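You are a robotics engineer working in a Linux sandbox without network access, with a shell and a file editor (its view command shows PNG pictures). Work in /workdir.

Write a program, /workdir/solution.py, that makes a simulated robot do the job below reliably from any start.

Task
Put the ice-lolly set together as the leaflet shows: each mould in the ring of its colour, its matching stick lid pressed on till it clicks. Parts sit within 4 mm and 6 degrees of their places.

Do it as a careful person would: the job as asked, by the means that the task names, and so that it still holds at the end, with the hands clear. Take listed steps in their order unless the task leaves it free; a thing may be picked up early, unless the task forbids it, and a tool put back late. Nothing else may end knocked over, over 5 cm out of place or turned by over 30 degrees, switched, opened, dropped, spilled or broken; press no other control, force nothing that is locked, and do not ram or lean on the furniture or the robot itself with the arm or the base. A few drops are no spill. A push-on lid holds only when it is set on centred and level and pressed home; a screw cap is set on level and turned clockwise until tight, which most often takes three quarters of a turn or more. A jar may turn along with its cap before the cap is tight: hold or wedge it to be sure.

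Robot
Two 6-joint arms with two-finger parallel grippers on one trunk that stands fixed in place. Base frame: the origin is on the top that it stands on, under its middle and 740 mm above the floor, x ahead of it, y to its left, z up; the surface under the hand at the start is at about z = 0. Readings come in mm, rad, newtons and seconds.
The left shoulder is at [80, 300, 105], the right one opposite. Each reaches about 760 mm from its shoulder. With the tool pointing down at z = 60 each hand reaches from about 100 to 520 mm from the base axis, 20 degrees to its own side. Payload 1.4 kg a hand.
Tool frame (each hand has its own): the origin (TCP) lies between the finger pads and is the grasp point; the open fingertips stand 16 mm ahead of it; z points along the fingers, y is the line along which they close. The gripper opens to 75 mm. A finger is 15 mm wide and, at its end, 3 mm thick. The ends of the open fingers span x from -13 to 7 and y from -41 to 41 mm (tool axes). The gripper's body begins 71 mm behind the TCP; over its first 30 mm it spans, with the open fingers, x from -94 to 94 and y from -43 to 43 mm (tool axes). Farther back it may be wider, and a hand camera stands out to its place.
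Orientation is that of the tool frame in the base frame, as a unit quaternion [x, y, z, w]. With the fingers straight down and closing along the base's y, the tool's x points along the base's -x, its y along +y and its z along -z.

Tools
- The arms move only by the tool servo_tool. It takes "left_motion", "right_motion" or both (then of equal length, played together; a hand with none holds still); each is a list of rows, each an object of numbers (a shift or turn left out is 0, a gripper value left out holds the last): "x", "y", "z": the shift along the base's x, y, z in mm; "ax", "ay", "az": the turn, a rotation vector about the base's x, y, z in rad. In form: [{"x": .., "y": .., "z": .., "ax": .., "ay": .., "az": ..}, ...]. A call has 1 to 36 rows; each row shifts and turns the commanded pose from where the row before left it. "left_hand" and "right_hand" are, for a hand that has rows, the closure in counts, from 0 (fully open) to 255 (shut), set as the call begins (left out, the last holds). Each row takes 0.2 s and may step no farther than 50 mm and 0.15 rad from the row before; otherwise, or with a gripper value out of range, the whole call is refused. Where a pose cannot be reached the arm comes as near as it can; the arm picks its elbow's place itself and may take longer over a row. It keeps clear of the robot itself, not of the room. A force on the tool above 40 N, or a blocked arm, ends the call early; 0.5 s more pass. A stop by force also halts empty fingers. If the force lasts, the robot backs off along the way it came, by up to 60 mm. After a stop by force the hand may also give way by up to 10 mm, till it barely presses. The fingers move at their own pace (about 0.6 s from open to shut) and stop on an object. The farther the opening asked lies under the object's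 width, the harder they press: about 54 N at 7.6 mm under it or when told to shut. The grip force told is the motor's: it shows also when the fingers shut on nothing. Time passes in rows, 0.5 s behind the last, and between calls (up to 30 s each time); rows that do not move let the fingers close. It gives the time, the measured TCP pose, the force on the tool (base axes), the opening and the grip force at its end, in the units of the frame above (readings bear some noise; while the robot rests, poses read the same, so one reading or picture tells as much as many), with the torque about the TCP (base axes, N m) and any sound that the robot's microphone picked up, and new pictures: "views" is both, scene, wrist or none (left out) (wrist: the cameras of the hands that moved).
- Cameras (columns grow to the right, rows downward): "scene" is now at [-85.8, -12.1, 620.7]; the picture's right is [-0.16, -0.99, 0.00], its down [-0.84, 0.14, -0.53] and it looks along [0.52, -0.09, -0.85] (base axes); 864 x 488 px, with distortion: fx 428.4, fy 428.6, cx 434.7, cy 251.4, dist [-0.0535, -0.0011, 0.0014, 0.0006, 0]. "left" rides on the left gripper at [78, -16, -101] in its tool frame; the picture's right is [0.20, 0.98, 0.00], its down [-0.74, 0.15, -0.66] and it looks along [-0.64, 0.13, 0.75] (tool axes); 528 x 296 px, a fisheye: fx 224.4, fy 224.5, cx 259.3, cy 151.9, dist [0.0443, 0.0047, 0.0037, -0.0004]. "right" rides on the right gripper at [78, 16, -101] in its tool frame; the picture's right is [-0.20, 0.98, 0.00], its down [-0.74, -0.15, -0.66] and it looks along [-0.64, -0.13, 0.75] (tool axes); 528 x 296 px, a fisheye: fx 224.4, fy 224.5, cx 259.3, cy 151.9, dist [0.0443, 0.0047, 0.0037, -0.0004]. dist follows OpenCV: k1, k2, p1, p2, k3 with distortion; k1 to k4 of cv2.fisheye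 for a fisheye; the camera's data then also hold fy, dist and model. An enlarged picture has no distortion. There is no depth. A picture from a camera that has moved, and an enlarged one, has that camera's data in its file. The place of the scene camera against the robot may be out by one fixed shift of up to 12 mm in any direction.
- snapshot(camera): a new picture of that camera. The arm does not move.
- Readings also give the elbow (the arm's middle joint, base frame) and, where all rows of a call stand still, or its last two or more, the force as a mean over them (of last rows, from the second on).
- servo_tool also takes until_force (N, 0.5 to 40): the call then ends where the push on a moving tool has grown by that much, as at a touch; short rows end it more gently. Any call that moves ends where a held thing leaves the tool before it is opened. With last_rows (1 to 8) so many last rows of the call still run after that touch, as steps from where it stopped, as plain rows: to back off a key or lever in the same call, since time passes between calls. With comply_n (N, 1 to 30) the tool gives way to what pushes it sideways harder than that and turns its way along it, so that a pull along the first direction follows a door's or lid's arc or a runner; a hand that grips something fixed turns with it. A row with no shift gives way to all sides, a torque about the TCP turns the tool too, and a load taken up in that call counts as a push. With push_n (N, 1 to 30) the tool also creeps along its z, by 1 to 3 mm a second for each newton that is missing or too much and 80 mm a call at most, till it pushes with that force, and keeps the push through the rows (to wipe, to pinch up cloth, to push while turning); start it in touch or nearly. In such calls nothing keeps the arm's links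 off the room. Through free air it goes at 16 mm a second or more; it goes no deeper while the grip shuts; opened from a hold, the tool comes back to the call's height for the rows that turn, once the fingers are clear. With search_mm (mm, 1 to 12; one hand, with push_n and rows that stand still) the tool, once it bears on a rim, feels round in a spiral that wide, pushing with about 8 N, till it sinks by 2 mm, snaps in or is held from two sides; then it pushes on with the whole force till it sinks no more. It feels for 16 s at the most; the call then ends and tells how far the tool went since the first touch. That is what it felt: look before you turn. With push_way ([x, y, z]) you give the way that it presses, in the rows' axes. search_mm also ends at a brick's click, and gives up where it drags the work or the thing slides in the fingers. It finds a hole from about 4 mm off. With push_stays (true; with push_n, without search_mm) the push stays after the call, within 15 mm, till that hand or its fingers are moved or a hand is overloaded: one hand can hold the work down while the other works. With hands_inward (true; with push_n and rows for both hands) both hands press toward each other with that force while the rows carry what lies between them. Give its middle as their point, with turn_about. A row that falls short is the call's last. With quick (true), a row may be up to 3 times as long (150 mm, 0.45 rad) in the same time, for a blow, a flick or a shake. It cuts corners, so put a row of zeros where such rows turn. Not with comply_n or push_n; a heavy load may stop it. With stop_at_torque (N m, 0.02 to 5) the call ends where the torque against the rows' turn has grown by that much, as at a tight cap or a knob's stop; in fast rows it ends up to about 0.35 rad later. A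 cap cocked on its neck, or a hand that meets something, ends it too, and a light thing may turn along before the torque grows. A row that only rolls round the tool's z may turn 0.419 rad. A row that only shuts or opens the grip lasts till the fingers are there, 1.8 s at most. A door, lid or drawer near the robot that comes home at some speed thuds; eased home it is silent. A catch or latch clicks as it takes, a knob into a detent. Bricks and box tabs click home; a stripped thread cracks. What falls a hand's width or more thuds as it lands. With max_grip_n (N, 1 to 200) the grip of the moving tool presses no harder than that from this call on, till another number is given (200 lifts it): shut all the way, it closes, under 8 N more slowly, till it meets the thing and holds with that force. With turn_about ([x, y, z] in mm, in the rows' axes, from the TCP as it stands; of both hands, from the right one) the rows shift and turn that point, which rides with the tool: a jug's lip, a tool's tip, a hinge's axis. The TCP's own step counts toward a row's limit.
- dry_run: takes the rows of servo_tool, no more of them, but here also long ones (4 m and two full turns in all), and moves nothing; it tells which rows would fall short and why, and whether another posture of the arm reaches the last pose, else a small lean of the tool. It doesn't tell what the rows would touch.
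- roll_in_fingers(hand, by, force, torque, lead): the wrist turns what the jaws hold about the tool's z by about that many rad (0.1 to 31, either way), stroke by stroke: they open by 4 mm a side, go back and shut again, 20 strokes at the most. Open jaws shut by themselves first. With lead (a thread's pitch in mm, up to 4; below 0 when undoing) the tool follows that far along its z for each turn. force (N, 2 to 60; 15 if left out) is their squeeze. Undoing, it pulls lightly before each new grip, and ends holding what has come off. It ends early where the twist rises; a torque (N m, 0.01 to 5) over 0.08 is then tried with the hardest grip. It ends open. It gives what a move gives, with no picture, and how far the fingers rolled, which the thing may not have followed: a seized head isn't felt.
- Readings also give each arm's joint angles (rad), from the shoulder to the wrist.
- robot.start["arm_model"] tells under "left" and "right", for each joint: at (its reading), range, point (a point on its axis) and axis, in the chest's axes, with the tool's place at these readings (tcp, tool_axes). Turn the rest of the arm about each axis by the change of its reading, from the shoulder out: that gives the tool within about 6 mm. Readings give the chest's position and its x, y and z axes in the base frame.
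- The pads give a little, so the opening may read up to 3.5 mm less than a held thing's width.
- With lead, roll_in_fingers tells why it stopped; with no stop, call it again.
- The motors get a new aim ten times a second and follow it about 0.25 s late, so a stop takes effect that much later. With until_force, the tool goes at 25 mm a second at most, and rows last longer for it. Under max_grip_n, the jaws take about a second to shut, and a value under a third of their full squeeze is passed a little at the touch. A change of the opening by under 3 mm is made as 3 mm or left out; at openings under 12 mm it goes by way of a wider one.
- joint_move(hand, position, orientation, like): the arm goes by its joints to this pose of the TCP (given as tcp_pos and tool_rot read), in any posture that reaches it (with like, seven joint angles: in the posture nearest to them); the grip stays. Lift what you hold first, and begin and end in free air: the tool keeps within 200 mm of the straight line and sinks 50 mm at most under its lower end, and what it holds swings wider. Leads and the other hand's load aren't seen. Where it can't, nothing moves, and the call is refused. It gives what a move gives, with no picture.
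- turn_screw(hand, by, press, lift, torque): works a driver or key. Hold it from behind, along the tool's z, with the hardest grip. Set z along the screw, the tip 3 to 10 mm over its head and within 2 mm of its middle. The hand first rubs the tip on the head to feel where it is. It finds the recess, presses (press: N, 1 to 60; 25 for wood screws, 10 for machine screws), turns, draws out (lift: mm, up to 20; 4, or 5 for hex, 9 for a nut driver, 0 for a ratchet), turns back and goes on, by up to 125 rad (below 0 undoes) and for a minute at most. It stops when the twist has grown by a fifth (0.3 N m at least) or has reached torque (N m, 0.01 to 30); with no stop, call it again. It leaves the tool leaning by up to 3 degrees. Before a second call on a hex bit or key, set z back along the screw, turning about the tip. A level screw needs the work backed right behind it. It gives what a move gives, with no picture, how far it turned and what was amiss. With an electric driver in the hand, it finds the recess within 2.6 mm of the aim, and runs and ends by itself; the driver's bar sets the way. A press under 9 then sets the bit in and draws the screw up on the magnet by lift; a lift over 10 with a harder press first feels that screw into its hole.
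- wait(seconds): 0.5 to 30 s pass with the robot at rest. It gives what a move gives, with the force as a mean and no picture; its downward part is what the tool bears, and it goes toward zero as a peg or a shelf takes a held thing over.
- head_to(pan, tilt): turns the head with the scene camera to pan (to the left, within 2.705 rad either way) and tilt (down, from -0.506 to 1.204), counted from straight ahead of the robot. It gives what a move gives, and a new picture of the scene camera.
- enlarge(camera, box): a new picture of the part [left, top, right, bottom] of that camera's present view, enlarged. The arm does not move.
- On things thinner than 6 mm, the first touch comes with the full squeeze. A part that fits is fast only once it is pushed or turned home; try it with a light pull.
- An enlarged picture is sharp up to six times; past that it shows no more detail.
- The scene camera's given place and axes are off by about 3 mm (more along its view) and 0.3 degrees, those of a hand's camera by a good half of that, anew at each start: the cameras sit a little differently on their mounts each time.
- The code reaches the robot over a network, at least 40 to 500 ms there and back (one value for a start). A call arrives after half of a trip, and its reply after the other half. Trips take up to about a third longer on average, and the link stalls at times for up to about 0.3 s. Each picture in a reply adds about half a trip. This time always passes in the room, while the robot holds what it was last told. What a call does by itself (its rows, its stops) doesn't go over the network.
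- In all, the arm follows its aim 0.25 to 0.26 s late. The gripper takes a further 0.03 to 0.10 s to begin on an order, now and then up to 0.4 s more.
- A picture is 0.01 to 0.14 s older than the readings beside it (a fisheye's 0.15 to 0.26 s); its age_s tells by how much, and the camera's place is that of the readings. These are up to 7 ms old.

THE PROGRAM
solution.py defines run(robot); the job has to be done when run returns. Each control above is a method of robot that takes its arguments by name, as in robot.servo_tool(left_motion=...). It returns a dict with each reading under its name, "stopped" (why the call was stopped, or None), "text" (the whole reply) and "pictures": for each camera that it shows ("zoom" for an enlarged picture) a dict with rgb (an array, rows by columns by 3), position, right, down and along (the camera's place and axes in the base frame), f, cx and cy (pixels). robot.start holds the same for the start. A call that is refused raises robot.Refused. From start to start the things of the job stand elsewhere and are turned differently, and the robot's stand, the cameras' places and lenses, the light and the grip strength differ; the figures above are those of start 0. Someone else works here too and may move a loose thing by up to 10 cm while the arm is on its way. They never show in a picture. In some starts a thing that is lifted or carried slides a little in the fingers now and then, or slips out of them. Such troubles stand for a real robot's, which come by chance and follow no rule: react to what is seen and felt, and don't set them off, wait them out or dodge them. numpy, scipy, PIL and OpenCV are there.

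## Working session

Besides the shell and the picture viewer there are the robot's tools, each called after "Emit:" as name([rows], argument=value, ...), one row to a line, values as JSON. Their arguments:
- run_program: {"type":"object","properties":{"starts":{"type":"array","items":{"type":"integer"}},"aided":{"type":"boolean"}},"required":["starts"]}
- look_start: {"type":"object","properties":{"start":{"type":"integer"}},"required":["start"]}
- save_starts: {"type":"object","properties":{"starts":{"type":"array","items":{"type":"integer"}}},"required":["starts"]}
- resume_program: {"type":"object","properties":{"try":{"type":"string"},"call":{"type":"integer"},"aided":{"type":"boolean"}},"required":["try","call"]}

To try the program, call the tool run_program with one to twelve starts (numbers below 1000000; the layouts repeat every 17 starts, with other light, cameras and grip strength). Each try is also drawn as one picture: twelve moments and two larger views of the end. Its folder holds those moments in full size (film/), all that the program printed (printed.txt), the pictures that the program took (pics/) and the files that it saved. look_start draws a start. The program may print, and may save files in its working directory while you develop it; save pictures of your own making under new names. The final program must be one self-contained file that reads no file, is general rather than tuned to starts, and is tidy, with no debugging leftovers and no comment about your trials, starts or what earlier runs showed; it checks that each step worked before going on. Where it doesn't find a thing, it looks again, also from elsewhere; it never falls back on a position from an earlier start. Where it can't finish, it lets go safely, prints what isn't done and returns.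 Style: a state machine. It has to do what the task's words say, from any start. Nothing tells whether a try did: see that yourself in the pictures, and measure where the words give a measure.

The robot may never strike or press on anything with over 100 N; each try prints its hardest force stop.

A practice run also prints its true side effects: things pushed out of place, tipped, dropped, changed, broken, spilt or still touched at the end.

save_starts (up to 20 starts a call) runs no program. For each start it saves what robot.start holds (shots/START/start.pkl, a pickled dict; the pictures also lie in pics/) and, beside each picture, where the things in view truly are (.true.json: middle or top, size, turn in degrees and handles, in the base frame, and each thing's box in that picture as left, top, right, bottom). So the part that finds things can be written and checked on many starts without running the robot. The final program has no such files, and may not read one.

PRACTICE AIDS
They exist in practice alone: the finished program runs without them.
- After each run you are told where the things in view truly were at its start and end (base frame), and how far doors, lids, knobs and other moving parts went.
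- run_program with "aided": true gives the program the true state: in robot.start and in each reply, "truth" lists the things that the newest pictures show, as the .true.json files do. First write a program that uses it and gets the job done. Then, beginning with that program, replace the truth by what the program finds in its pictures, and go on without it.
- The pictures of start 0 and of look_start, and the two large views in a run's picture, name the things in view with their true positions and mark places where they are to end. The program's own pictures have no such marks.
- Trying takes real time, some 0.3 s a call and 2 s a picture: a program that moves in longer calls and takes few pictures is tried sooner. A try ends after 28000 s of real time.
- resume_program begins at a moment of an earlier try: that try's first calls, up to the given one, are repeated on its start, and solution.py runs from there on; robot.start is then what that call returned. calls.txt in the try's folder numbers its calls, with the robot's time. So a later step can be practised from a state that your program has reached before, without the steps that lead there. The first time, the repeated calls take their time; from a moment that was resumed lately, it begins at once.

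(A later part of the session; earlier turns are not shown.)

```bash
cd /workdir && sed -n 380,740p src/p7_job.py
```

```text
        for part in self.loose():
            if self.crowds_set(part) and not part.cleared and part is not step[0] and not self.in_ring(part):
                part.cleared, built = True, self.set_before(part)
                shut_in = (self.crowds_set(part, 5) or planner.pick_risk(part, built)
                           > min(planner.pick_risk(part), WORST_RISK) + 2 * REGRIP_RISK)
                if shut_in and self.adopt(part, lambda seat: planner.aside(part, seat, built)
                                          or planner.extricate(part, DEAD_END_RISK)):
                    return True
        return False

    def make_room(self, step):
        """Adopts a carry that moves a neighbour away from one of the step's parts."""
        for part, other in product(step, self.loose()):
            if other is not part and other.shape and norm(other.middle() - part.middle()) < 160:
                room = [(None, Round([(150, 150), (0, 150)]), pose(part.middle() * (1, 1, 0)))]
                if self.adopt(other, lambda seat: self.planner.aside(other, seat, room + self.set_before(other))):
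                    return True
        return False

    # States

    def begin(self):
        """Raises the arms out of the scene camera's sight, sets that camera true and finds everything."""
        for arm in self.arms:
            raised = arm.q - (0, 0.35, 0, 0, 0, 0)
            arm.sweep([raised, np.r_[PARK[0], raised[1:]], PARK])
        picture = self.robot.head_to(**HEAD)["pictures"]["scene"]
        self.white = white_of(picture["rgb"])
        self.lens = self.scene_view(picture)
        view = self.mosaic()
        told = view.T
        view.T = levelling(view, list(filter(None, (find_rack(view, *rack) for rack in RACKS)))) @ view.T
        view.T = centring(view) @ view.T
        self.level = view.T @ inv(told)
        self.lens.T = self.level @ self.lens.T
        self.planner.eye = view.T[:3, 3]
        self.note(find_table(view))
        self.take_stock(view)
        return self.calibrate

    def calibrate(self):
        """Shows each hand's camera the things on its side of the table from several postures."""
        points = np.array([apply(T, shape.height.max() * EZ) for thing in self.things if thing.sure
                           for colour, shape, T in thing.placed() if colour in COLOURS])
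        for arm in self.arms:
            self.park(keep=arm)
            own = points[np.argsort(norm(points - ARM_BASE[arm.hand] - 300 * EX))[:6 if arm.hand == "left" else 12]]
            while not arm.calibrated():
                margin = 30 + arm.doubt
                q, seen = self.planner.space(arm).lookouts(own, margin)
                novelty = np.min([norm((q - old) * (1.5, 1.5, 1.5, 1, 1, 0.6)) for old in arm.postures or [PARK]], 0)
                worth = np.minimum(seen.sum(1), 5) * np.minimum(novelty, 1.5 if arm.postures else 0.1)
                arm.postures.append(q[worth.argmax()])
                self.go(arm, arm.postures[-1], margin)
                miss = arm.learn(arm.look(), self.things, arm.doubt)
                if miss is not None:
                    arm.doubt = np.clip(max(1.5 * miss, 0.6 * arm.doubt), 7, 32)
        return self.check

    def check(self):
        """Makes sure with the scene camera that everything is where it is believed to be."""
        self.park()
        sight = Sight(self.scene_view(self.robot.snapshot(camera="scene")["pictures"]["scene"]), self.things)
        return self.choose if all(sight.confirms(thing) for thing in self.things if thing.sure) else self.survey

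    def audit(self):
        """Measures each mould in the set anew, with its lid if it has one."""
        self.park()
        self.audit_due = False
        for part in [thing for thing in self.things if thing.kind == "mould" and thing.seated]:
            self.judge(part, self.scene_close_up(extent(part.placed(), 35)))
        return self.check

    def survey(self):
        self.park()
        self.take_stock(self.mosaic())
        return self.choose

    def search(self):
        """Looks for missing things, first with the head turned aside, then with the hands' cameras."""
        self.searches += 1
        stand = self.known("stand")
        if self.searches <= len(HEAD_ASIDE):
            self.park()
            self.robot.head_to(**HEAD_ASIDE[self.searches - 1])
            view = self.mosaic()
            self.robot.head_to(**HEAD)
            self.unseen = self.hidden_places()
            self.unseen = self.unseen[~(view.shows(view.project(self.unseen), 30) & (self.unseen[:, 0] > 200)
                                        & ~self.lens.shows(self.lens.project(self.unseen), 10))]
        else:
            arm, seen = self.look_toward(self.unseen)
            if not arm:
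                self.searches = MOST_LOOKS
                return self.survey
            view, self.unseen = arm.look(), self.unseen[~seen]
        self.find_missing(view)
        return self.choose if self.known("stand") is stand else self.survey

    def inspect(self):
        """Has a hand's camera look at a part that the scene camera has not made out."""
        part = self.part
        arm, _ = self.look_toward(apply(part.T, part.skin(30.0)))
        if not arm or len(self.visited) > 3 + self.searches:
            part.sure = True
            return self.choose
        arm.learn(arm.look(), self.things, 7.0)
        view = arm.look_closely(extent(part.placed(), 35))
        self.things.remove(part)
        self.find_missing(view)
        return self.choose

    def choose(self):
        """Decides what to do next: find, inspect, clear away or seat a part."""
        if self.troubles >= MOST_TROUBLES:
            return self.finish if self.hold is None else self.unload
        if self.audit_due:
            return self.audit
        if self.hold is not None:
            return self.carry if self.to_seat and self.known("stand") and self.part in self.next_step() else self.unload
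        if not all(arm.calibrated() for arm in self.arms):
            return self.calibrate
        if self.known("stand") and all(self.known(*name) for name in PARTS):
            self.searches = 0
        elif self.searches < MOST_LOOKS:
            return self.search
        step = self.next_step() if self.known("stand") else []
        if not step:
            return self.finish
        for part in self.loose():
            if not part.sure and (part in step or self.crowds_set(part)):
                self.part = part
                return self.inspect
        if (self.clear_way(step) or self.adopt_step(step, POOR_RISK) or self.make_room(step)
                or self.adopt_step(step, WORST_RISK)):
            return self.reach
        self.carries[step[0].kind, step[0].colour] += MOST_CARRIES / 3
        step[0].sure = not step[0].shape
        raise Trouble(f"no way to take the {step[0].name}")

    def reach(self):
        """Brings the open hand before the part and looks at it closely."""
        arm, part, take = self.arm, self.part, self.take
        self.park(keep=arm)
        self.planner.failed.append(take.tool)       # until it has worked
        arm.set_fingers(take.opening())
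        self.go(arm, arm.solve(shifted(take.tool, take.empty[-1]))[0])
        arm.settle(5.0)
        arm.learn(arm.look(), self.things, 7.0)
        view = arm.look_closely(extent(part.placed(), 14))
        part.sure = part.seated = part.cleared = False
        if self.in_ring(part):
            T = self.measured(part, view, LEANING, 21)
            part.T = self.presumed(part, view) if T is None else T
        else:
            T = self.likeliest(part, view, [(part.T, STILL, 12, 1.15), (part.T, NEARBY, 12, 1)], PLAINLY)
            part.T = self.found_again(part, view) if T is None else T
        if not alike(take.part_T, part.T, 30, 0.5):
            part.sure = True
            return self.check
        take.tool = carried(take.tool, take.part_T, part.T, part.shape)
        if not take.is_free():
            self.planner.failed.pop()
            part.sure = True
            return self.choose
        return self.approach

    def approach(self):
        """Moves the fingers in round or over the part."""
        arm, take = self.arm, self.take
        self.way_back = [shifted(take.tool, shift) for shift in take.empty]
        advance = arm.glide if self.put else arm.creep
        if advance(*self.way_back[::-1], take.tool, touch=12) and apart(arm.tool(), take.tool)[0] > 4:
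            raise Trouble(f"the hand met something on its way to the {self.part.name}")
        arm.settle()
        return self.roll if take.stroke else self.grasp

    def roll(self):
        """Rolls the part out of its tight place under one finger. It has to be found again afterwards."""
        take = self.take
        self.things.remove(self.part)
        self.arm.glide(*[shifted(take.tool, shift) for shift in take.stroke], step=3.0)
        self.way_back = []
        self.arm.glide(*[shifted(take.tool, take.stroke[-1] + shift) for shift in take.loaded])
        return self.survey

    def grasp(self):
        """Takes the part and lifts it, unless it only has to be stood upright in its ring."""
        arm, part, take = self.arm, self.part, self.take
        arm.set_fingers(0)
        if not 0.85 * take.width - 2.5 < arm.gap <= take.width + 3.5:      # edges sink into the pads
            raise Trouble(f"the fingers closed to {arm.gap} mm on the {part.name}")
        arm.opening, arm.clicks, self.hold, self.way_back = take.width, 0, inv(take.tool) @ part.T, []
        if not self.put:
            self.hold = squared(self.hold)
        if self.to_seat and self.in_ring(part):
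            self.put, self.way_back = take, [shifted(take.tool, shift) for shift in take.loaded]
            return self.seat_mould
        arm.glide(*[shifted(take.tool, shift) for shift in take.loaded])
        self.measure_hold(must=False)
        self.planner.failed.pop()
        return self.carry

    def carry(self):
        """Takes the part to where it is to be put down, as it now lies in the hand."""
        arm, part = self.arm, self.part
        if self.to_seat:
            self.seat = self.put.part_T = self.seat_of(part.kind, part.colour)
        put = self.put and self.planner.stance_for(arm, part, self.hold, self.take.width, self.put.part_T, WORST_RISK)
        if not put:
            return self.unload
        self.put, planned = put, self.hold
        self.go(arm, arm.solve(shifted(put.tool, put.loaded[-1]))[0])
        arm.learn(arm.look(), [thing for thing in self.things if thing.colour != part.colour], 10.0)
        self.measure_hold(must=self.to_seat)
        if not alike(self.hold, planned, 5, 0.1):
            return self.carry
        self.way_back = [shifted(put.tool, shift) for shift in put.loaded]
        if not self.to_seat:
            return self.lay_down
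        return {"plate": self.seat_plate, "mould": self.seat_mould, "lid": self.seat_lid}[part.kind]

    def unload(self):
        """Finds a place where the part in the hand can be laid down."""
        if self.to_seat:
            self.planner.failed.append(self.put.tool)
        self.to_seat = False
        self.put = self.planner.set_down(self.arm, self.part, self.hold, self.take.width, self.seat)
        return self.carry if self.put else self.take_back

    def lay_down(self):
        arm, put = self.arm, self.put
        tool = carried(put.tool, put.tool @ self.hold, put.part_T, self.part.shape)
        arm.settle()
        arm.glide(*[shifted(tool, shift) for shift in put.loaded[::-1]], shifted(tool, 0.5 * EZ), touch=7)
        if apart(arm.tool(), tool)[0] > 12:
            raise Trouble(f"the {self.part.name} met something on its way down")
        return self.release

    def seat_plate(self):
        """Lines the plate up with the pins as the scene camera sees both, and lowers it."""
        plate, target = self.part, self.seat
        holes = PIN_X * np.outer((-1, 1), EX)
        for _ in range(5):
            self.hover(target, 25)
            seen = self.locate(plate, self.scene_close_up(extent(plate.placed(), 10)), (5, 5, 0.3, 0.002, 0.002, 0.03))
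            target = plate.T @ inv(seen) @ self.seat
            if norm((apply(seen, holes) - apply(self.seat, holes))[:, :2]).max() < 1.5:
                break
        self.lower(target, 1, 4.3, step=4, touch=14)
        self.measure_hold()
        if not alike(plate.T, target, 6, 0.05):
            raise Trouble("the plate did not go down over the pins")
        return self.release

    def seat_mould(self):
        """Lines the mould up with its ring as the hand's camera sees both, and lowers it without pushing.

        Should its shoulder catch on the ring, it slides home once it is let go.
        """
        mould = self.part
        if not self.in_ring(mould):
            self.hover(self.seat, 54)
        target = self.ring_in(self.measure_hold([m for m in self.known("plate").placed() if m[0] == mould.colour]))
        self.hover(target, np.clip(mould.T[2, 3] - target[2, 3] + 5, 5, 47))
        self.lower(target, 2, 16, touch=7)
        return self.release

    def seat_lid(self):
        """Lines the lid up with its mould as the hand's camera sees both, and sets it in."""
        mould = self.known("mould", self.part.colour)
        self.hover(mould.T, 32 if self.retries == 1 else 60)
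        target = self.mouth_in(self.measure_hold(mould.placed()), mould)
        self.hover(target, 13)
        self.lower(target, 0, 9.0 if self.retries else 4.3, step=3, touch=14)
        return self.press

    def press(self):
        """Presses the lid straight down, harder and harder, until it clicks or slides off."""
        arm, lid, start = self.arm, self.part, self.arm.tool()
        for before, force in zip((0,) + PRESS_FORCES, PRESS_FORCES):
            arm.push(lid.T[:3, 3], before, force)
            if arm.clicks or arm.force[2] > 28 or norm((arm.tool() - start)[:2, 3]) > 7.5:
                break
        arm.push(lid.T[:3, 3], force, 0)
        if not arm.clicks:
            raise Trouble(f"the {lid.name} did not click")
        return self.release

    def release(self):
        arm, part = self.arm, self.part
        if arm.clicks and part.kind == "lid":
            self.clicked.add(part.colour)
        tool = arm.tool(arm.target)
        part.T = self.seat if self.to_seat else self.put.part_T
        self.hold, self.way_back = None, [shifted(tool, shift) for shift in self.put.empty]
        arm.set_fingers(self.put.opening())
        arm.glide(*self.way_back)
        self.way_back = []
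        return self.verify

    def verify(self):
        """Measures with the scene camera where the part has come to rest."""
        self.park()
        made_out = self.judge(self.part, self.scene_close_up(extent(self.part.placed(), 15)))
        self.audit_due = not self.loose()
        return self.check if made_out else self.survey

    def recover(self):
        """Backs away. A part that is still in the hand gets two more tries and is then laid down."""
        self.audit_due = True
        for arm in self.arms:
            arm.retreat()
        if self.held() and self.part.kind == "lid" and (self.arm.clicks or self.part.colour in self.clicked):
            return self.release
        way_back, self.way_back = self.way_back, []
        if way_back:
            if not self.held():
                self.arm.set_fingers(self.take.opening())
            self.arm.glide(*way_back)
        if not self.held():
            return self.survey
        self.retries += 1
        if self.retries <= 2:
            return self.check if self.had_plate else self.survey
        return self.unload if self.retries <= 4 else self.take_back if self.retries == 5 else self.let_go

    def take_back(self):
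        """Brings a part for which there is no other place back over the spot that it came from."""
        self.go(self.arm, self.arm.solve(shifted(self.take.tool, self.take.loaded[-1]))[0])
        return self.let_go

    def let_go(self):
        """Lowers the part in the hand straight down until it rests on something, and leaves it there."""
        arm, tool = self.arm, self.arm.tool()
        drop = apply(tool @ self.hold, self.part.skin())[:, 2].min()
        drops = [d for d in np.linspace(0, drop, 30) if along(arm, tool, [-d * EZ])[1].min() > 0]
        arm.glide(shifted(tool, -max(drops, default=0.0) * EZ), touch=7)
        self.things.remove(self.part)
        self.hold = None
        arm.set_fingers(arm.gap + SPARE_OPENING)
        arm.glide(tool)
        return self.survey

    def finish(self):
        self.park()
        return self.report

    def report(self):
        for kind, colour in self.undone():
            print(f"not done: the {Thing(kind, HERE, colour).name} is not in its place")
        return None


def run(robot):
    job = Job(robot)
    job.run(job.begin)
```

```bash
cd /workdir && cat src/p5_arm.py; cat dev.py; cat solution_stub.py
```

```text
# ---------------------------------------------------------------------------
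# An arm. Its joint readings are off by some degrees, so it is calibrated from
# its own camera's pictures. Joint vectors are readings; poses are true ones.
# ---------------------------------------------------------------------------

class Trouble(Exception):
    """A step did not go as planned."""


OPEN = 75.0
MISHAPS = ("out of reach", "leant on")

# Slices of a finger: place along the tool's z, reach along its -x, thickness.
FINGER = ((14.5, 9, 3), (7, 13, 4.4), (0, 17, 5.5), (-10, 25, 8), (-20, 33, 11), (-31, 43, 16), (-45, 58, 23),
          (-64, 94, 29))

# Spheres round the links: frame, centre, radius.
LINKS = ([(1, (0, 0, z), 52) for z in (140, 200, 264)] + [(2, (-60, 0, z), 50) for z in (15, 60, 125, 190, 245)]
         + [(3, (0, 0, 60), 45), (3, (-64, 0, WRIST), 44)])
UPPER_LINK = Box((-31, -40, -31), (31, 40, UPPER_ARM))
PEDESTAL = Round([(80, 38), (0, 38)])

# How stiffly the motors hold the joints (N mm a rad).
STIFFNESS = np.array([300.0, 300.0, 300.0, 15.0, 15.0, 15.0]) * 1000
JOINT_AXES = (2, 1, 1, 1, 0, 2)

# How far friction makes each joint trail its command, and the tool (shift, turn).
FRICTION = np.array([2.0, 5.0, 3.0, 10.0, 10.0, 8.0]) / 1000
TRAIL = np.repeat([2.0, 0.008], 3)

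# Expected errors of the six joints, of the base (shift, turn) and of the camera's mount (shift, turn).
ERROR_SPREAD = np.r_[np.repeat([0.015, 0.045], 3), 9.0, 9.0, 4.0, np.repeat([0.003, 1.0, 0.003], 3)]


def gripper_spheres(hand):
    """Spheres round the shut gripper: x, y, z, radius and the side to which each moves as it opens."""
    y = 18 if hand == "right" else -18
    return np.array([(x, side * thick / 2, z, thick / 2, side) for z, back, thick in FINGER
                     for x in np.linspace(thick / 2 - back, 7 - thick / 2, 4) for side in (-1, 1)]
                    + [corner for side in (-1, 1)
                       for corner in ((-90, side * 26, -62, 6, side), (-90, side * 42, -82, 4, 0))]
                    + [(x, y, -89, 17, 0) for x in (-80, -55, -30, -5) for y in (-33, 0, 33)]
                    + [(-75, 0, -112, 22, 0)] + [(-44, 0, z, 36, 0) for z in (-115, -145, -175)]
                    + [(x, y * x / 86, -122, 15, 0) for x in (5, 30, 55)] + [(86, y, -113, 24, 0)])


class Arm:
    def __init__(self, robot, hand):
        self.robot, self.hand = robot, hand
        self.read(robot.start)
        self.target, self.lead, self.aim = self.q, np.zeros(6), forward(hand, self.q)
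        self.lens = robot.start["pictures"][hand]
        self.white = white_of(self.lens["rgb"])
        self.mount = inv(self.aim) @ camera_pose(self.lens)
        self.gripper = gripper_spheres(hand)
        self.opening, self.clicks, self.came_by = OPEN, 0, []
        self.low, self.high = JOINT_LOW, JOINT_HIGH
        self.error, self.marks = np.zeros(18), []
        self.postures, self.doubt = [], 32.0       # from where it has been calibrated, and how far (mm) it may be off

    def read(self, reply):
        self.reading = [float(angle) for angle in reply[f"{self.hand}_joint angles"]]
        self.q = joints_from_reading(self.hand, self.reading)
        self.gap = reply[f"{self.hand}_finger_gap"]
        self.force = np.array(reply[f"{self.hand}_ft_force"])

    def base(self):
        return shifted(turned(HERE, self.error[9:12], ARM_BASE[self.hand]), self.error[6:9])

    def tool(self, q=None):
        return self.base() @ forward(self.hand, (self.q if q is None else q) + self.error[:6])

    def mount_fix(self):
        return shifted(turned(HERE, self.error[15:], self.mount[:3, 3]), self.error[12:15])

    def camera(self, q=None):
        return self.tool(q) @ self.mount_fix() @ self.mount

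    def solve(self, T):
        """Joint readings for tool poses, and how far (rad) they stay inside their ranges."""
        q, room = inverse(self.hand, inv(self.base()) @ T)
        q = q - self.error[:6]
        return q, np.minimum(room, np.minimum(q - self.low, self.high - q).min(-1))

    def gripper_points(self, opening):
        return self.gripper[:, :3] + np.multiply.outer(opening, self.gripper[:, 4] / 2)[..., None] * EY

    def frames(self, q):
        """The frames of the links. The error of the base belongs to the hand's readings, not to the shoulder."""
        frames = link_frames(self.hand, q + self.error[:6])
        return frames[:2] + [self.base() @ frame for frame in frames[2:]]

    def spheres(self, q, opening):
        """Centres and radii of the spheres round the links and the gripper, and the frames of the links."""
        frames = self.frames(q)
        links = np.stack([frames[k][..., :3, :] @ (*centre, 1) for k, centre, _ in LINKS], -2)
        centres = np.concatenate([links, apply(frames[-1], self.gripper_points(opening))], -2)
        return centres, np.r_[[radius for _, _, radius in LINKS], self.gripper[:, 3]], frames

    def members(self):
        """The arm as an obstacle to the other one."""
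        centres, radii, _ = self.spheres(self.q, OPEN)
        blocks = [*zip(centres[:len(LINKS)], radii), *((apply(self.tool(), (0, 0, z)), 100) for z in (-130, -60))]
        blocks.append((ARM_BASE[self.hand] + 70 * EZ, 70))
        return [(None, Round([(r, r), (-r, r)]), pose(centre)) for centre, r in blocks]

    # Moving

    def run(self, path, **options):
        """Plays a list of joint vectors, one a row, and tells why it stopped early, if it did."""
        for first in range(0, len(path), 36):
            rows = []
            for T in forward(self.hand, np.array(path[first:first + 36])):
                aim = stepped(T, self.lead)
                rows.append(dict(zip(("x", "y", "z", "ax", "ay", "az"), step_between(self.aim, aim).tolist())))
                self.aim = aim
            reply = self.robot.servo_tool(**{f"{self.hand}_motion": rows}, **options)
            self.read(reply)
            self.clicks += any(line.startswith("heard") and ("snap" in line or "click" in line)
                               for line in reply["text"].splitlines())
            stop = reply["stopped"] or next((words for words in MISHAPS if words in reply["text"]), None)
            if stop:
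                self.target, self.lead, self.aim = self.q, np.zeros(6), forward(self.hand, self.q)
                return stop
        self.target = path[-1]
        return None

    def move(self, path, **options):
        stop = self.run(path, **options)
        if stop:
            raise Trouble(f"the {self.hand} arm was stopped: {stop}")

    def sweep(self, corners):
        """Moves along straight lines between joint vectors, slowing down at each."""
        path, start, self.lead = [], self.target, self.lead - np.clip(self.lead, -TRAIL, TRAIL)
        for end in corners:
            fine = forward(self.hand, np.linspace(start, end, 31))
            shifts, turns = norm(np.diff(fine[:, :3, 3], axis=0)), norm(rotvec(fine[1:] @ inv(fine[:-1])))
            effort = np.maximum(shifts / 44, turns / 0.135)
            effort = np.r_[0, np.cumsum(np.maximum(effort, np.abs(end - start).max() / 30 / 0.15) + 1e-9)]
            t = np.linspace(0, 1, 2 + int(1.55 * effort[-1]))[1:]
            shares = np.interp(t - np.sin(2 * np.pi * t) / (4 * np.pi), effort / effort[-1], np.linspace(0, 1, 31))
            path += list(start + shares[:, None] * (end - start))
            start = end
        self.came_by = [self.target] + path
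        self.move(path + [path[-1]] * 2)
        self.came_by = []

    def retreat(self):
        """Goes back a little along a sweep that was stopped."""
        way, self.came_by = self.came_by, []
        if way:
            self.sweep([way[max(0, np.argmin(norm(np.array(way) - self.q)) - 3)]])

    def glide(self, *poses, step=5.0, touch=None):
        """Moves slowly along straight lines through tool poses, since the soft wrist strays from them at speed.

        With touch (N), it ends where it meets that force, and tells if it did.
        """
        path = [self.target]
        for end in poses:
            start = self.tool(path[-1])
            distance, angle = apart(start, end)
            count = 1 + int(max(distance, 100 * angle) / step)
            q, room = self.solve(blend(start, end, np.arange(1, count + 1) / count))
            if room.min() < -0.01:
                raise Trouble(f"the {self.hand} arm cannot reach that far")
            path += list(q)
        rows = list(path[1:] + FRICTION * np.tanh(np.diff(path, axis=0) / 0.002))
        stop = self.run(rows + [rows[-1], path[-1]], **({"until_force": touch} if touch else {}))
        if stop and "as was asked" not in stop:
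            raise Trouble(f"the {self.hand} arm was stopped: {stop}")
        return bool(stop)

    def creep(self, *poses, touch):
        """Glides in short stages, and makes up in each for what the hand has strayed in the one before."""
        for end in poses:
            start = self.tool(self.target)
            count = 1 + int(apart(start, end)[0] / 12)
            for stage in blend(start, end, np.arange(1, count + 1) / count):
                self.lead = self.lead + 0.7 * self.miss()
                if self.glide(stage, step=3.0, touch=touch):
                    return True
        return False

    def miss(self):
        """The shift and turn that are missing to the target."""
        return step_between(forward(self.hand, self.q), forward(self.hand, self.target))

    def settle(self, tolerance=1.3):
        """Leads the command past the target until the soft joints have arrived."""
        for _ in range(3):
            distance, angle = norm(self.miss().reshape(2, 3))
            if max(distance, 110 * angle) < tolerance:
                break
            self.mind_stops()
            if distance > 14:
                raise Trouble(f"the {self.hand} hand is caught on something")
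            self.lead = self.lead + 0.8 * self.miss()
            self.move([self.target] * 2)

    def mind_stops(self):
        """A joint whose reading is off may meet its stop early. Its range is then narrowed."""
        lag = inverse(self.hand, self.aim)[0] - self.q
        at_low, at_high = (lag < -0.045) & (self.q < JOINT_LOW + 0.15), (lag > 0.045) & (self.q > JOINT_HIGH - 0.15)
        if np.any(at_low | at_high):
            self.low, self.high = np.where(at_low, self.q, self.low), np.where(at_high, self.q, self.high)
            self.target, self.lead = self.q, np.zeros(6)
            raise Trouble(f"a joint of the {self.hand} arm is at its stop")

    def anchor(self):
        """Sets the commanded pose afresh if stops have left it elsewhere than is believed. For free air only."""
        if not alike(forward(self.hand, self.q), self.aim, 11, 0.045):
            self.lead, self.aim = np.zeros(6), forward(self.hand, self.target)
            self.read(self.robot.joint_move(hand=self.hand, position=self.aim[:3, 3].tolist(), like=self.reading,
                                            orientation=Rotation.from_matrix(self.aim[:3, :3]).as_quat().tolist()))

    def strain(self, q, point, force):
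        """How far the joints' commands must lie beyond the joints for the tool to push with that force."""
        torques = [np.sum(np.cross(point - frame[..., :3, 3], force) * frame[..., :3, axis], -1)
                   for frame, axis in zip(self.frames(q), JOINT_AXES)]
        return np.stack(torques, -1) / STIFFNESS

    def push(self, point, before, after):
        """Changes evenly the force with which the tool pushes down at a point."""
        rest = self.target
        start, end = (rest + self.strain(rest, point, -force * EZ) for force in (before, after))
        self.move(list(np.linspace(start, end, 2 + int(np.abs(end - start).sum() / 0.06))[1:]) + [end] * 2)
        self.target = rest

    def set_fingers(self, opening):
        self.opening = min(opening, OPEN)
        self.move([self.target] * 4, **{f"{self.hand}_hand": int(round(255 * (1 - self.opening / OPEN)))})

    # Looking

    def view_of(self, picture):
        correction = self.tool() @ self.mount_fix() @ inv(forward(self.hand, self.q))
        return View(picture, self.white, correction @ camera_pose(picture))

    def look(self):
        return self.view_of(self.robot.snapshot(camera=self.hand)["pictures"][self.hand])

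    def look_closely(self, points):
        """An enlarged view of the part of the picture that holds the points."""
        lens = View(self.lens, self.white, self.camera())
        pixels = lens.project(points)
        half = np.clip(np.ptp(pixels, axis=0).max() / 2 + 8, 44, 130)
        middle = np.clip((pixels.min(0) + pixels.max(0)) / 2, half, lens.size - half)
        box = [int(n) for n in np.r_[middle - half, middle + half]]
        return self.view_of(self.robot.enlarge(camera=self.hand, box=box)["pictures"]["zoom"])

    def learn(self, view, things, doubt):
        """Calibrates on the coloured things in a view, and tells how far (mm) they were from where expected."""
        members = [member for thing in things if thing.sure for member in thing.placed() if member[0] in COLOURS]
        eye, expected = pose(view.T[:3, 3]), view.T
        scales = [scale for scale in (45, 35, 25, 18, 12, 8, 5, 3, 2, 1.5, 1, 1) if scale < 1.2 * doubt]
        fit = fit_body([(colour, shape, inv(eye) @ T) for colour, shape, T in members], eye,
                       outlines_near(members, view, 1.5 * doubt), doubt * np.repeat([0.4, 0.002], 3), scales)
        view.T = eye @ inv(fit.T) @ expected
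        to_tool, misses = inv(self.tool() @ self.mount_fix()) @ expected @ inv(view.T), []
        for colour, shape, T in members:
            outlines = outlines_near([(colour, shape, T)], view, 5, [m for m in members if m[2] is not T])
            fit = fit_body([(colour, shape, HERE)], T, outlines, (4, 4, 4, 1e-3, 1e-3, 1e-3), (3, 2, 1, 0.7, 0.5))
            if fit.count >= 20 and fit.share > 0.5 and norm(fit.doubt()[:3]) < 3:
                middle = shape.height.mean() * EZ
                self.marks.append((self.q, apply(to_tool @ fit.T, middle), apply(T, middle)))
                ray = unit(apply(expected @ inv(view.T) @ fit.T, middle) - expected[:3, 3])
                misses.append(norm(np.cross(ray, apply(T, middle) - expected[:3, 3])))
        if misses:
            self.calibrate()
        view.T = self.camera()
        return float(np.median(misses)) if len(misses) >= 3 else None

    def calibrated(self):
        postures, marks = len(self.postures), len(self.marks)
        return postures >= 5 and marks >= 16 and self.doubt <= 8 or postures >= 12

    def calibrate(self):
        q, seen, known = (np.array(column) for column in zip(*self.marks))
        sight = seen - self.mount[:3, 3]
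        ray, depth_noise = unit(sight), 1.0 + 0.025 * norm(sight)

        def misfit(error):
            self.error = error
            miss = apply(inv(self.tool(q) @ self.mount_fix()), known[:, None])[:, 0] - seen
            along = np.sum(miss * ray, 1)
            miss = np.c_[(miss - along[:, None] * ray) / 1.5, along / depth_noise]
            return np.r_[(miss / (1 + norm(miss)[:, None] ** 2 / 2) ** 0.25).ravel(), error / ERROR_SPREAD]

        self.error = least_squares(misfit, self.error, x_scale=ERROR_SPREAD, max_nfev=25).x
"""Development wrapper: logs calls, states and fits to files in the run's folder."""
import sys, pickle, time, traceback, json, glob, os, copyreg
sys.path.insert(0,'/workdir')
import core
from core import *
from dv import overlay, undump
np.set_printoptions(precision=1,suppress=True,linewidth=200)
cv2.setNumThreads(1)
LOG=open('log.txt','w'); TRACK=open('track.txt','w')
def log(*a): print(*a,file=LOG,flush=True)
class Proxy:
    def __init__(s,robot,n=0): s.r=robot; s.start=robot.start; s.Refused=robot.Refused; s.n=n; s.truth={}; s.note(robot.start); s.t=0
    def note(s,rep):
        t=rep.get('truth') or []
        for o in (t['things'] if isinstance(t,dict) else t):
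            old=s.truth.get(o['name']); s.truth[o['name']]=o
            if old and 'shirt' not in o['name'] and norm(np.subtract(o['centre'],old['centre']))>6 and not (JOB and JOB.part and tname(JOB.part)==o['name'] and JOB.hold is not None): log('  MOVED',o['name'],old['centre'],'->',o['centre'],'t',o.get('tilt'),'call',s.n)
    def __getattr__(s,name):
        f=getattr(s.r,name)
        def call(**k):
            s.n+=1; rep=f(**k); s.note(rep)
            if name=='enlarge' and k['camera'] in HANDS:
                a=JOB.arms[HANDS.index(k['camera'])]; d=rep['pictures']['zoom']['position']-(forward(a.hand,a.q)@a.mount)[:3,3]
                if norm(d)>0.6: log('   #drift',d)
            if name=='joint_move':
                h=k['hand']; T=forward(h,joints_from_reading(h,rep[h+'_joint angles'])); G=JOB.arms[HANDS.index(h)].aim
                log(f"   ANCHOR #{s.n} t{rep['time']} {h} off",T[:3,3]-G[:3,3],f"{np.degrees(apart(T,G)[1]):.1f}d",rep['stopped'],rep['text'][:100].replace('\n',' | '))
            if name=='servo_tool':
                s.t=rep['time']
                extra=[l for l in rep['text'].split('\n') if l and not l.startswith(('left_','right_','time','chest','head','truth')) and 'allow a turn' not in l and 'so far' not in l and l!=rep['stopped']]
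                h='left' if 'left_motion' in k else 'right'; a=JOB.arms[HANDS.index(h)]
                q=joints_from_reading(h,rep[h+'_joint angles']); T=forward(h,q); qc=inverse(h,a.aim)[0]
                opts={x:v for x,v in k.items() if not x.endswith('motion')}
                who=sys._getframe(3).f_code.co_name; G=stepped(a.aim,-a.lead)
                print(json.dumps([h,who,JOB.hold is not None,a.q.tolist(),qc.tolist(),q.tolist(),rep[h+'_ft_force'],rep[h+'_torque']]),file=TRACK,flush=True)
                log(f"   #{s.n} t{rep['time']} {h[0]} {who} {len(k[h+'_motion'])} {opts or ''} off",T[:3,3]-G[:3,3],f"{np.degrees(apart(T,G)[1]):.1f}d F",rep[h+'_ft_force'],'gap',rep[h+'_finger_gap'],*(['T',rep[h+'_torque'],[(o['centre'],o['tilt']) for n,o in s.truth.items() if n.startswith(JOB.part.colour)]] if who=='push' else []),*(['**',rep['stopped'],extra] if extra or rep['stopped'] else []))
            return rep
        return call
JOB=None; FITS=[0]
def tname(t): return {'plate':'white rack plate','stand':'steel lolly stand'}.get(t.kind) or f"{t.colour} {'lolly mould' if t.kind=='mould' else 'stick lid'}"
def brief(t): return f"{t.name} {t.middle()} t{np.degrees(np.arccos(np.clip(t.T[2,2],-1,1))):.0f}{'' if t.sure else ' unsure'}"
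_assess=Job.assess; CASES=open('cases.pkl','wb')
_fit=core.fit_thing
def fit_thing_kept(*a,**k):
    f=_fit(*a,**k); fit_thing_kept.last=(a[0],f); return f
core.fit_thing=fit_thing_kept
def assess(self,thing,view,slack,reach=12.0,least=0.18):
    T,merit=_assess(self,thing,view,slack,reach,least); shown,f=fit_thing_kept.last
    k=1
    while sys._getframe(k).f_code.co_name in('measured','locate','ring_in','mouth_in'): k+=1
    who=sys._getframe(k).f_code.co_name; o=self.robot.truth.get(tname(thing))
    pickle.dump(dict(call=self.robot.n,who=who,T=view.T,white=self.white if view.size[0]>600 else self.arm.white,thing=(thing.kind,thing.T,thing.colour),slack=slack,reach=reach,clicked=set(self.clicked),
        things=[(t.kind,t.T,t.colour,t.seated) for t in self.things if t is not thing],truth=o,tool=self.arm and self.arm.tool()),CASES); CASES.flush()
    if who=='likeliest':
        fr=sys._getframe(k); trials=fr.f_locals['trials']; HOLDS_.append((merit*trials[len(HOLDS_)][3],thing.T,shown,f))
        if len(HOLDS_)<len(trials): return T,merit
        j=int(np.argmax([h[0] for h in HOLDS_])); m,_,shown,f=HOLDS_[j]; before=HOLDS_[0][1]; who=sys._getframe(k+1).f_code.co_name+f'[{j}]'; HOLDS_.clear()
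    else: m,before=merit,thing.T
    FITS[0]+=1; n=FITS[0]
    turn=angle_between(f.T[:3,2],before[:3,2]) if thing.shape else apart(f.T,before)[1]
    tr=f"| vs truth {(thing.middle(f.T)+(11*EZ if thing.kind=='plate' else 0))-o['centre']} t{o['tilt']}" if o else ''
    log(f"  fit{n} {who} {thing.name} at",f.T[:3,3],f"t{np.degrees(np.arccos(min(1,f.T[2,2]))):.1f} moved",f.T[:3,3]-before[:3,3],f"{np.degrees(turn):.1f}d n={f.count} share={f.share:.2f}{'' if m else ' REJECTED'}",tr)
    cv2.imwrite(f'fit{n:03d}.jpg',overlay(view,[(s,T) for c,s,T in shown.placed(f.T) if c in HUES]),[1,80])
    return T,merit
Job.assess=assess; HOLDS_=[]
_mouth=Job.mouth_in
def mouth_in(self,view,mould):
    T=_mouth(self,view,mould); o=self.robot.truth.get(tname(mould))
    log(f'  mouth height {view.T[2,3]-97:.0f} at',T[:3,3],*(['vs truth',mould.middle(T)-o['centre']] if o else []))
    return T
Job.mouth_in=mouth_in
_conf=Sight.confirms
def confirms(self,thing):
    r=_conf(self,thing)
    if not r:
        FITS[0]+=1; log(f'  fit{FITS[0]} NOT CONFIRMED',brief(thing),self.agreement(thing,self.view.mask(thing.colour)) if thing.shape else '')
        cv2.imwrite(f'fit{FITS[0]:03d}.jpg',overlay(self.view,[(s,T) for c,s,T in thing.placed()]),[1,80])
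    return r
Sight.confirms=confirms
_fp=Sight.find_parts
def find_parts(self,colour,kinds):
    r=_fp(self,colour,kinds)
    if JOB.robot.n>15:
        for p in r: log('  found',brief(p))
    return r
Sight.find_parts=find_parts
_learn=Arm.learn
def learn(self,view,things,doubt):
    n=len(self.marks); m=_learn(self,view,things,doubt); FITS[0]+=1
    e=self.error
    log(f"  fit{FITS[0]} learn {self.hand} doubt {doubt:.0f} miss {m or -1:.1f} marks +{len(self.marks)-n} q",self.q,'err',np.degrees(e[:6]),e[6:9])
    cv2.imwrite(f'fit{FITS[0]:03d}.jpg',overlay(view,[(s,T) for t in things for c,s,T in t.placed() if c in COLOURS and apply(inv(view.T),T[:3,3])[2]>60],2),[1,70])
    return m
Arm.learn=learn
RISK=[0]; _adopt=Job.adopt
def adopt(self,part,plan):
    m=_adopt(self,part,plan)
    if m: RISK[0]=m.risk
    return m
Job.adopt=adopt
def slim(cls,drop):
    def make(o): return (object.__new__,(cls,),{k:v for k,v in vars(o).items() if k not in drop})
    return make
class Pk(pickle.Pickler):
    dispatch_table={**copyreg.dispatch_table,View:slim(View,('image','hsv','masks','edges')),Planner:slim(Planner,('grips',))}
    def persistent_id(s,o): return 'robot' if isinstance(o,Proxy) else None
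def dump(job,f): Pk(open(f,'wb')).dump(job)
def wrap_state(name):
    f=getattr(Job,name)
    def g(self):
        t=time.process_time(); log(f"> {name} {self.part.name if self.part and name not in ('choose','check','survey') else ''} call {self.robot.n}")
        if name in SAVE_AT: dump(self,f'state_{self.robot.n}_{name}.pkl')
        try: r=f(self)
        except Exception as e: log('!!',name,repr(e)); dump(self,f'trouble_{self.robot.n}.pkl'); raise
        if name=='choose' and r and r.__name__=='reach':
            take,put=self.take,self.put; G=inv(take.part_T)@take.tool
            log(f"  PLAN {brief(self.part)} {take.arm.hand} w{take.width:.0f} lean {np.degrees(np.arctan2(np.hypot(G[0,2],G[1,2]),-G[2,2]))*np.sign(-G[2,0]):.0f} r{RISK[0]:.1f} to",
                *(['SEAT'] if self.to_seat else [put.part_T[:3,3],f"t{np.degrees(np.arccos(min(1,put.part_T[2,2]))):.0f}"] if put else ['ROLL' if take.stroke else 'PINCH']),'ways at',G[:3,3],'z',take.tool[:3,2].round(2).tolist(),*[np.round(w).astype(int).tolist() for w in (take.empty,take.loaded)+((put.loaded,put.empty) if put else ())],f'cpu {time.process_time()-t:.1f}')
            COUNT['carries']+=1
        if name=='verify': log('  VERIFIED' if self.part.seated else '  rests',brief(self.part))
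        if STOP and STOP(self,name): return None
        return r
    g.__name__=name; setattr(Job,name,g)
SAVE_AT=('choose','seat_lid','press','recover','seat_plate'); STOP=None; COUNT={'carries':0}
STATES=[n for n in 'audit begin check survey calibrate inspect search choose reach grasp carry lay_down seat_plate seat_mould seat_lid press release verify recover unload let_go take_back finish give_up roll approach'.split() if hasattr(Job,n)]
for n in STATES: wrap_state(n)
def run(robot,resume=None,state=None):
    global JOB
    t=time.time()
    if resume:
        _,n,name=os.path.basename(resume)[:-4].split('_',2); P=Proxy(robot,int(n)); JOB=undump('/workdir/runs/'+resume,P)
        JOB.planner.grips=Planner(JOB.arms,JOB.things).grips
        if not hasattr(JOB,'audit_due'): JOB.audit_due=True
        for a in JOB.arms:
            if not hasattr(a,'low'): a.low,a.high=JOINT_LOW,JOINT_HIGH
            if not hasattr(a,'postures'): a.postures,a.doubt=[a.q]*12,7.
        for thing in JOB.things: thing.shape=SHAPES.get(thing.kind); thing.members=Thing(thing.kind,thing.T,thing.colour).members
    else: P=Proxy(robot); JOB=Job(P); name='begin'
    import builtins
    core.print=lambda *a: log('PRINT',*a)
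    try: JOB.run(getattr(JOB,state or name))
    except Exception: log(traceback.format_exc()); print(traceback.format_exc()[-500:])
    json.dump(P.truth,open('end.json','w'))
    print(f'calls {P.n} undone {len(JOB.undone())} carries {COUNT["carries"]} troubles {JOB.troubles} real {time.time()-t:.0f}s cpu {time.process_time():.0f}s')
import sys
sys.path.insert(0,'/workdir')
import dev
def run(robot): dev.run(robot)
```

```bash
cd /workdir && grep -n "call 380" -A48 runs/063_start181/log.txt | cut -c1-260 | head -80; cat src/p2_shapes.py | sed -n 95,221p
```

```text
540:> choose  call 380
541-  PLAN orange lid [ 321.  -273.    32.3] t113 right w8 lean 135 r0.6 to [420.8 -73.8  21. ] t112 ways at [  0.   0. -28.] z [0.41, -0.14, -0.9] [[-22, 8, 50]] [[0, 0, 3], [-25, -2, 3], [-25, -2, 18]] [[0, 0, 30]] [[-7, -20, 51]] cpu 5.9
542:> reach orange lid call 380
543-   #381 t870.0 r set_fingers 4 {'right_hand': 139} off [ 3.8  3.3 -1.9] 1.2d F [-1.5, -0.6, -0.2] gap 35.5
544-   #382 t876.4 r sweep 28  off [6.5 4.3 1.2] 1.1d F [0.4, 1.1, -0.1] gap 35.5
545-   #383 t877.5 r settle 2  off [ 1.7  1.7 -0.3] 0.7d F [0.7, -0.3, 1.4] gap 35.5
546-  fit114 learn right doubt 7 miss 1.2 marks +9 q [ 0.3 -0.3  2.3  0.9  0.2  0. ] err [ 0.1  0.1  0.  -1.2  0.8  0.1] [-3.5  2.1 -1.6]
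547-  fit115 reach[0] orange lid at [ 329.5 -273.1   27.9] t112.8 moved [ 1.2 -1.  -1.2] 0.4d n=179 share=0.97 | vs truth [ 1.2 -1.  -1. ] t112
548-> approach orange lid call 385
549-   #386 t882.5 r approach 15 {'until_force': 12} off [-1.8 -2.5 -1.2] 1.0d F [0.9, 0.2, -0.1] gap 35.5
550-   #387 t883.7 r settle 2  off [-2.  -1.7 -1. ] 0.7d F [0.2, -0.4, 0.7] gap 35.5
551-   #388 t884.8 r settle 2  off [-0.6 -0.2 -0.3] 0.2d F [1.2, 0.7, 0.2] gap 35.5
552-> grasp orange lid call 388
553-   #389 t886.7 r set_fingers 4 {'right_hand': 255} off [-0.5 -0.3  0.2] 0.2d F [0.2, 0.1, 0.6] gap 6.2
554-   #390 t889.8 r grasp 12  off [1.  1.4 0.6] 0.8d F [0.7, -0.4, 0.1] gap 6.2
555-  fit116 measure_hold[0] orange lid at [ 305.1 -273.6   47.4] t110.6 moved [-0.6 -0.4  0.5] 4.6d n=51 share=0.32 | vs truth [ 0.7 -1.1 -0.8] t112
556-> carry orange lid call 391
557-  MOVED red stick lid [443.0, -446.0, 56.0] -> [440.0, -432.0, 56.0] t 0 call 392
558-  MOVED green stick lid [368.0, -366.0, 56.0] -> [361.0, -356.0, 56.0] t 0 call 392
559-  MOVED purple stick lid [368.0, -446.0, 56.0] -> [365.0, -435.0, 56.0] t 0 call 392
560-  MOVED right mould board [321.0, -366.0, 32.0] -> [315.0, -358.0, 32.0] t 0 call 392
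561-   #392 t896.1 r sweep 23  off [ 2.  -1.6 -0.1] 0.6d F [-2.6, -1.1, -1.3] gap 6.5
562-  fit117 learn right doubt 10 miss 1.2 marks +3 q [ 0.5  0.4  1.6  0.9 -0.2 -0.7] err [ 0.1  0.1  0.  -1.2  0.9  0.1] [-3.5  2.  -1.6]
563-  fit118 measure_hold[0] orange lid at [423.1 -75.3  50.2] t113.4 moved [ 0.2  0.2 -0.6] 1.1d n=55 share=0.32 | vs truth [ 0.6 -0.2 -0.6] t116
564-> lay_down orange lid call 394
565-   #395 t898.5 r settle 2  off [ 1.9 -0.3 -0.3] 0.7d F [-2.0, -1.0, -0.4] gap 6.5
566-   #396 t899.7 r settle 2  off [0.8 1.8 0.6] 0.5d F [0.4, -0.5, 0.0] gap 6.5
567-   #397 t900.8 r settle 2  off [0.3 1.5 0.1] 0.5d F [0.9, 0.8, 0.3] gap 6.5
568-   #398 t903.5 r lay_down 9 {'until_force': 7} off [-0.9  1.4  2.2] 0.4d F [-1.5, -0.4, -0.8] gap 6.5 ** stopped in row 9 (right hand): the force on the tool changed by as much as was asked; the commanded pose now lies on the row's line, as far along as th
569-> release orange lid call 398
570-   #399 t905.5 r set_fingers 4 {'right_hand': 119} off [0. 0. 0.] 0.0d F [0.2, -0.4, 1.0] gap 40.3
571-   #400 t908.9 r release 13  off [-0.2 -0.3  0.4] 0.2d F [1.6, -0.4, 0.1] gap 40.3
572-> verify orange lid call 400
573-   #401 t915.6 r sweep 30  off [ 0.5  0.5 -2.8] 1.0d F [-0.4, -0.3, 0.2] gap 40.3
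574-  fit119 judge orange lid at [421.4 -72.2  21.6] t112.8 moved [0.6 1.6 0.6] 0.7d n=223 share=0.96 | vs truth [-0.   0.8  0.7] t112
575-  rests orange lid [419.  -79.2  24.7] t113
576-> check  call 402
577-  fit120 NOT CONFIRMED lid rack [ 321.4 -366.    -0. ] t0 
578-> survey  call 403
579-> choose  call 412
580-  PLAN orange lid [419.  -79.2  24.7] t113 left w16 lean 75 r1.8 to SEAT ways at [-8.7  0.  18.3] z [-0.2, -0.58, -0.79] [[11, 32, 43]] [[0, 0, 30]] [[0, 0, 66]] [[17, 29, 44]] cpu 0.3
581-> reach orange lid call 412
582-   #413 t926.0 l set_fingers 4 {'left_hand': 153} off [ 1.8 -1.3 -0.5] 0.6d F [0.7, -0.3, -1.2] gap 30.2
583-   #414 t933.9 l sweep 36  off [3.6 2.8 0.4] 1.7d F [-1.4, 1.9, -0.6] gap 30.2
584-   #415 t936.1 l sweep 7  off [3.6 2.  1.1] 1.2d F [-2.6, 1.2, 0.0] gap 30.2
585-  fit121 learn left doubt 7 miss 3.7 marks +5 q [-0.4  0.8  1.2  1.1  0.6 -1.7] err [ 0.3  0.4 -0.5  0.7  0.3  2.8] [ 0.5  0.4 -0.3]
586-   #drift [ 0.4  0.2 -0.9]
587-  fit122 reach[0] orange lid at [420.7 -72.4  21.1] t113.0 moved [-0.7 -0.2 -0.5] 0.4d n=140 share=0.90 | vs truth [-0.6  0.6  0.2] t112
588-> approach orange lid call 417
589-   #418 t941.2 l approach 15 {'until_force': 12} off [1.7 0.4 1.7] 0.7d F [-1.8, 0.6, -0.1] gap 30.2
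590-   #419 t942.4 l settle 2  off [0.1 0.1 0.6] 0.5d F [0.7, 0.4, 0.3] gap 30.2
    def corners(self, T, count=None):
        return [apply(T, list(product(*zip(self.low, self.high))))]

    def skin(self, spacing):
        points = np.array(list(product(*(np.linspace(a, b, 2 + int((b - a) / spacing))
                                         for a, b in zip(self.low, self.high)))))
        return points[self.distance(points) < 0.1]

    def distance(self, points):
        beyond = np.abs(points - self.middle) - self.half
        out = norm(np.maximum(beyond, 0)) + np.minimum(beyond.max(-1), 0)
        for x, y, radius in self.holes:
            out = np.maximum(out, radius - np.hypot(points[..., 0] - x, points[..., 1] - y))
        return out

    def ray_gap(self, T, outline):
        o, d = apply(inv(T), outline.origin) - self.middle, outline.ray @ T[:3, :3]
        rows = np.arange(len(d))
        normals = unit(np.cross(d[:, None], np.eye(3)))
        normals *= np.sign(np.sum(normals * o[:, None], -1, keepdims=True))
        gaps = np.sum(normals * o[:, None], -1) - np.abs(normals) @ self.half
        edge = gaps.argmax(1)
        normal, flat = normals[rows, edge], d * (1 - np.eye(3)[edge])
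        depth = np.sum((np.sign(normal) * self.half - o) * flat, 1) / (np.sum(flat * flat, 1) + 1e-9)
        return gaps[rows, edge], normal @ T[:3, :3].T, outline.origin + depth[:, None] * outline.ray

    def ray_hit(self, T, origin, rays):
        """How far each ray runs until it meets the box."""
        o, d = apply(inv(T), origin), rays @ T[:3, :3] + 1e-9
        a, b = (self.low - o) / d, (self.high - o) / d
        enter, leave = np.minimum(a, b).max(-1), np.maximum(a, b).min(-1)
        return np.where((enter < leave) & (enter > 0), enter, np.inf)


# ---------------------------------------------------------------------------
# The things on the table, each a list of members (colour, shape, pose).
# A mould's origin is the middle of its mouth and a lid's the middle of its
# disc's underside, so the two agree on a closed mould. The plate's origin is
# the middle of its upper face; its large hole and the stand's thick pin are at +x.
# ---------------------------------------------------------------------------

HERE = np.eye(4)
MOULD = Round([(0, 21), (-14, 21)], [(-14, 18), (-57, 18), (-85, 11.5)])
LID = Round([(36, 4), (34.8, 6.8), (32, 8), (4, 8)], [(4, 20.5), (3, 21.5), (0, 21.5)],
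            [(0, 14.4), (-5.7, 14.4), (-7, 13)], [(-7, 4), (-49, 4), (-52, 2)])
SHAPES = {"mould": MOULD, "lid": LID, "closed mould": Round(*LID.pieces[:2], *MOULD.pieces)}
KINDS = ("mould", "lid")
RINGS = {"yellow": (64, 46), "orange": (0, 46), "red": (-64, 46),
         "purple": (64, -46), "blue": (0, -46), "green": (-64, -46)}
COLOURS = tuple(RINGS)
PIN_X, PIN_TOP, PLATE_TOP, MOULD_TOP = 104.0, 68.0, 56.0, 97.0
PIN_RADII = (4.0, 7.0)
LID_HOLES = [(x, y, 15) for x in (47, 122) for y in (-80, 0, 80)]
BOARD_TOP, LID_RACK_TOP = 8.0, 64.0


def board_with_rack(near, far, top, holes):
    boxes = [Box((-155, -140, 0), (155, 140, 8)), Box((near, -120, top - 6), (far, 120, top), holes),
             Box((near, -120, 8), (far, -114, top)), Box((near, 114, 8), (far, 120, top))]
    return [("teal", box, HERE) for box in boxes]


MODELS = {
    "plate": [(None, Box((-118, -76, -6), (118, 76, 0), [xy + (19,) for xy in RINGS.values()]), HERE),
              (None, Box((-26, -4, 0), (26, 4, 28)), HERE)]
    + [(colour, Round([(0, 27)]), pose(xy + (0,))) for colour, xy in RINGS.items()],
    "stand": [("steel", Box((-120, -78, 4), (120, 78, 12)), HERE)]
    + [(None, Round([(50, 11), (12, 11)], [(PIN_TOP, r), (50, r)]), pose((x, 0, 0)))
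       for x, r in zip((-PIN_X, PIN_X), PIN_RADII)],
    "mould rack": board_with_rack(-80, 75, 44, [(x, y, 19) for x in (-45, 40) for y in (-80, 0, 80)]),
    "lid rack": board_with_rack(17.5, 152, LID_RACK_TOP, LID_HOLES),
    "leaflet": [(None, Box((0, -211, 0), (6, 211, 299)), spin(1, rad(28)))],
    "basket": [(None, Box((-155, -76, 0), (155, 76, 92)), HERE), (None, Box((-140, -60, 0), (140, 76, 138)), HERE)],
    "table": [(None, Box((-850, 0, -50), (0, 1220, 0)), HERE), (None, Box((0, -50, 0), (50, 1220, 900)), HERE),
              (None, Box((-1400, -50, 0), (0, 0, 900)), HERE)],
    "robot": [(None, Round([(40, 56), (0, 56)], [(560, 34), (40, 34)]), pose((7, 0, 0)))]
    + [(None, Box((-36, -101, 0), (36, 101, 4)), pose(base)) for base in ARM_BASE.values()],
}


class Thing:
    def __init__(self, kind, T, colour=None):
        self.kind, self.colour, self.T = kind, colour, T
        self.name = f"{colour} {kind}" if colour else kind
        self.shape = SHAPES.get(kind)
        self.members = [(colour, self.shape, HERE)] if self.shape else MODELS[kind]
        self.sure = True        # its pose has been measured
        self.seated = False     # it is in its place in the set
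        self.cleared = False    # it can still be taken once the set is built

    def placed(self, T=None):
        T = self.T if T is None else T
        return [(colour, shape, T @ local) for colour, shape, local in self.members]

    def skin(self, spacing=9.0):
        return np.vstack([apply(local, shape.skin(spacing)) for _, shape, local in self.members if shape.solid])

    def middle(self, T=None):
        height = (self.shape.height.min() + self.shape.height.max()) / 2 if self.shape else 0.0
        return apply(self.T if T is None else T, height * EZ)


class Obstacles:
    """Solid members that spheres have to keep clear of."""

    def __init__(self, members):
        self.solids = []
        for _, shape, T in members:
            if shape.solid:
                corners = np.vstack(shape.corners(T, 12))
                self.solids.append((shape, inv(T), corners.min(0) - 1, corners.max(0) + 1))

    def clearance(self, centres, radii, enough):
        """The least gap of each set of spheres (the last but one axis), counted up to enough."""
        points = centres.reshape(-1, 3)
        radii = np.broadcast_to(radii, centres.shape[:-1]).ravel()
        gap = np.full(len(points), float(enough))
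        if len(points):
            low, high = (points.T - radii - enough).copy(), (points.T + radii + enough).copy()
            least, most = low.min(1), high.max(1)
            for shape, to_local, a, b in self.solids:
                if np.all(least < b) and np.all(most > a):
                    near = np.flatnonzero((low[2] < b[2]) & (low[1] < b[1]) & (high[1] > a[1])
                                          & (low[0] < b[0]) & (high[0] > a[0]))
                    if len(near):
                        gap[near] = np.minimum(gap[near], shape.distance(apply(to_local, points[near])) - radii[near])
        return gap.reshape(centres.shape[:-1]).min(-1)
```

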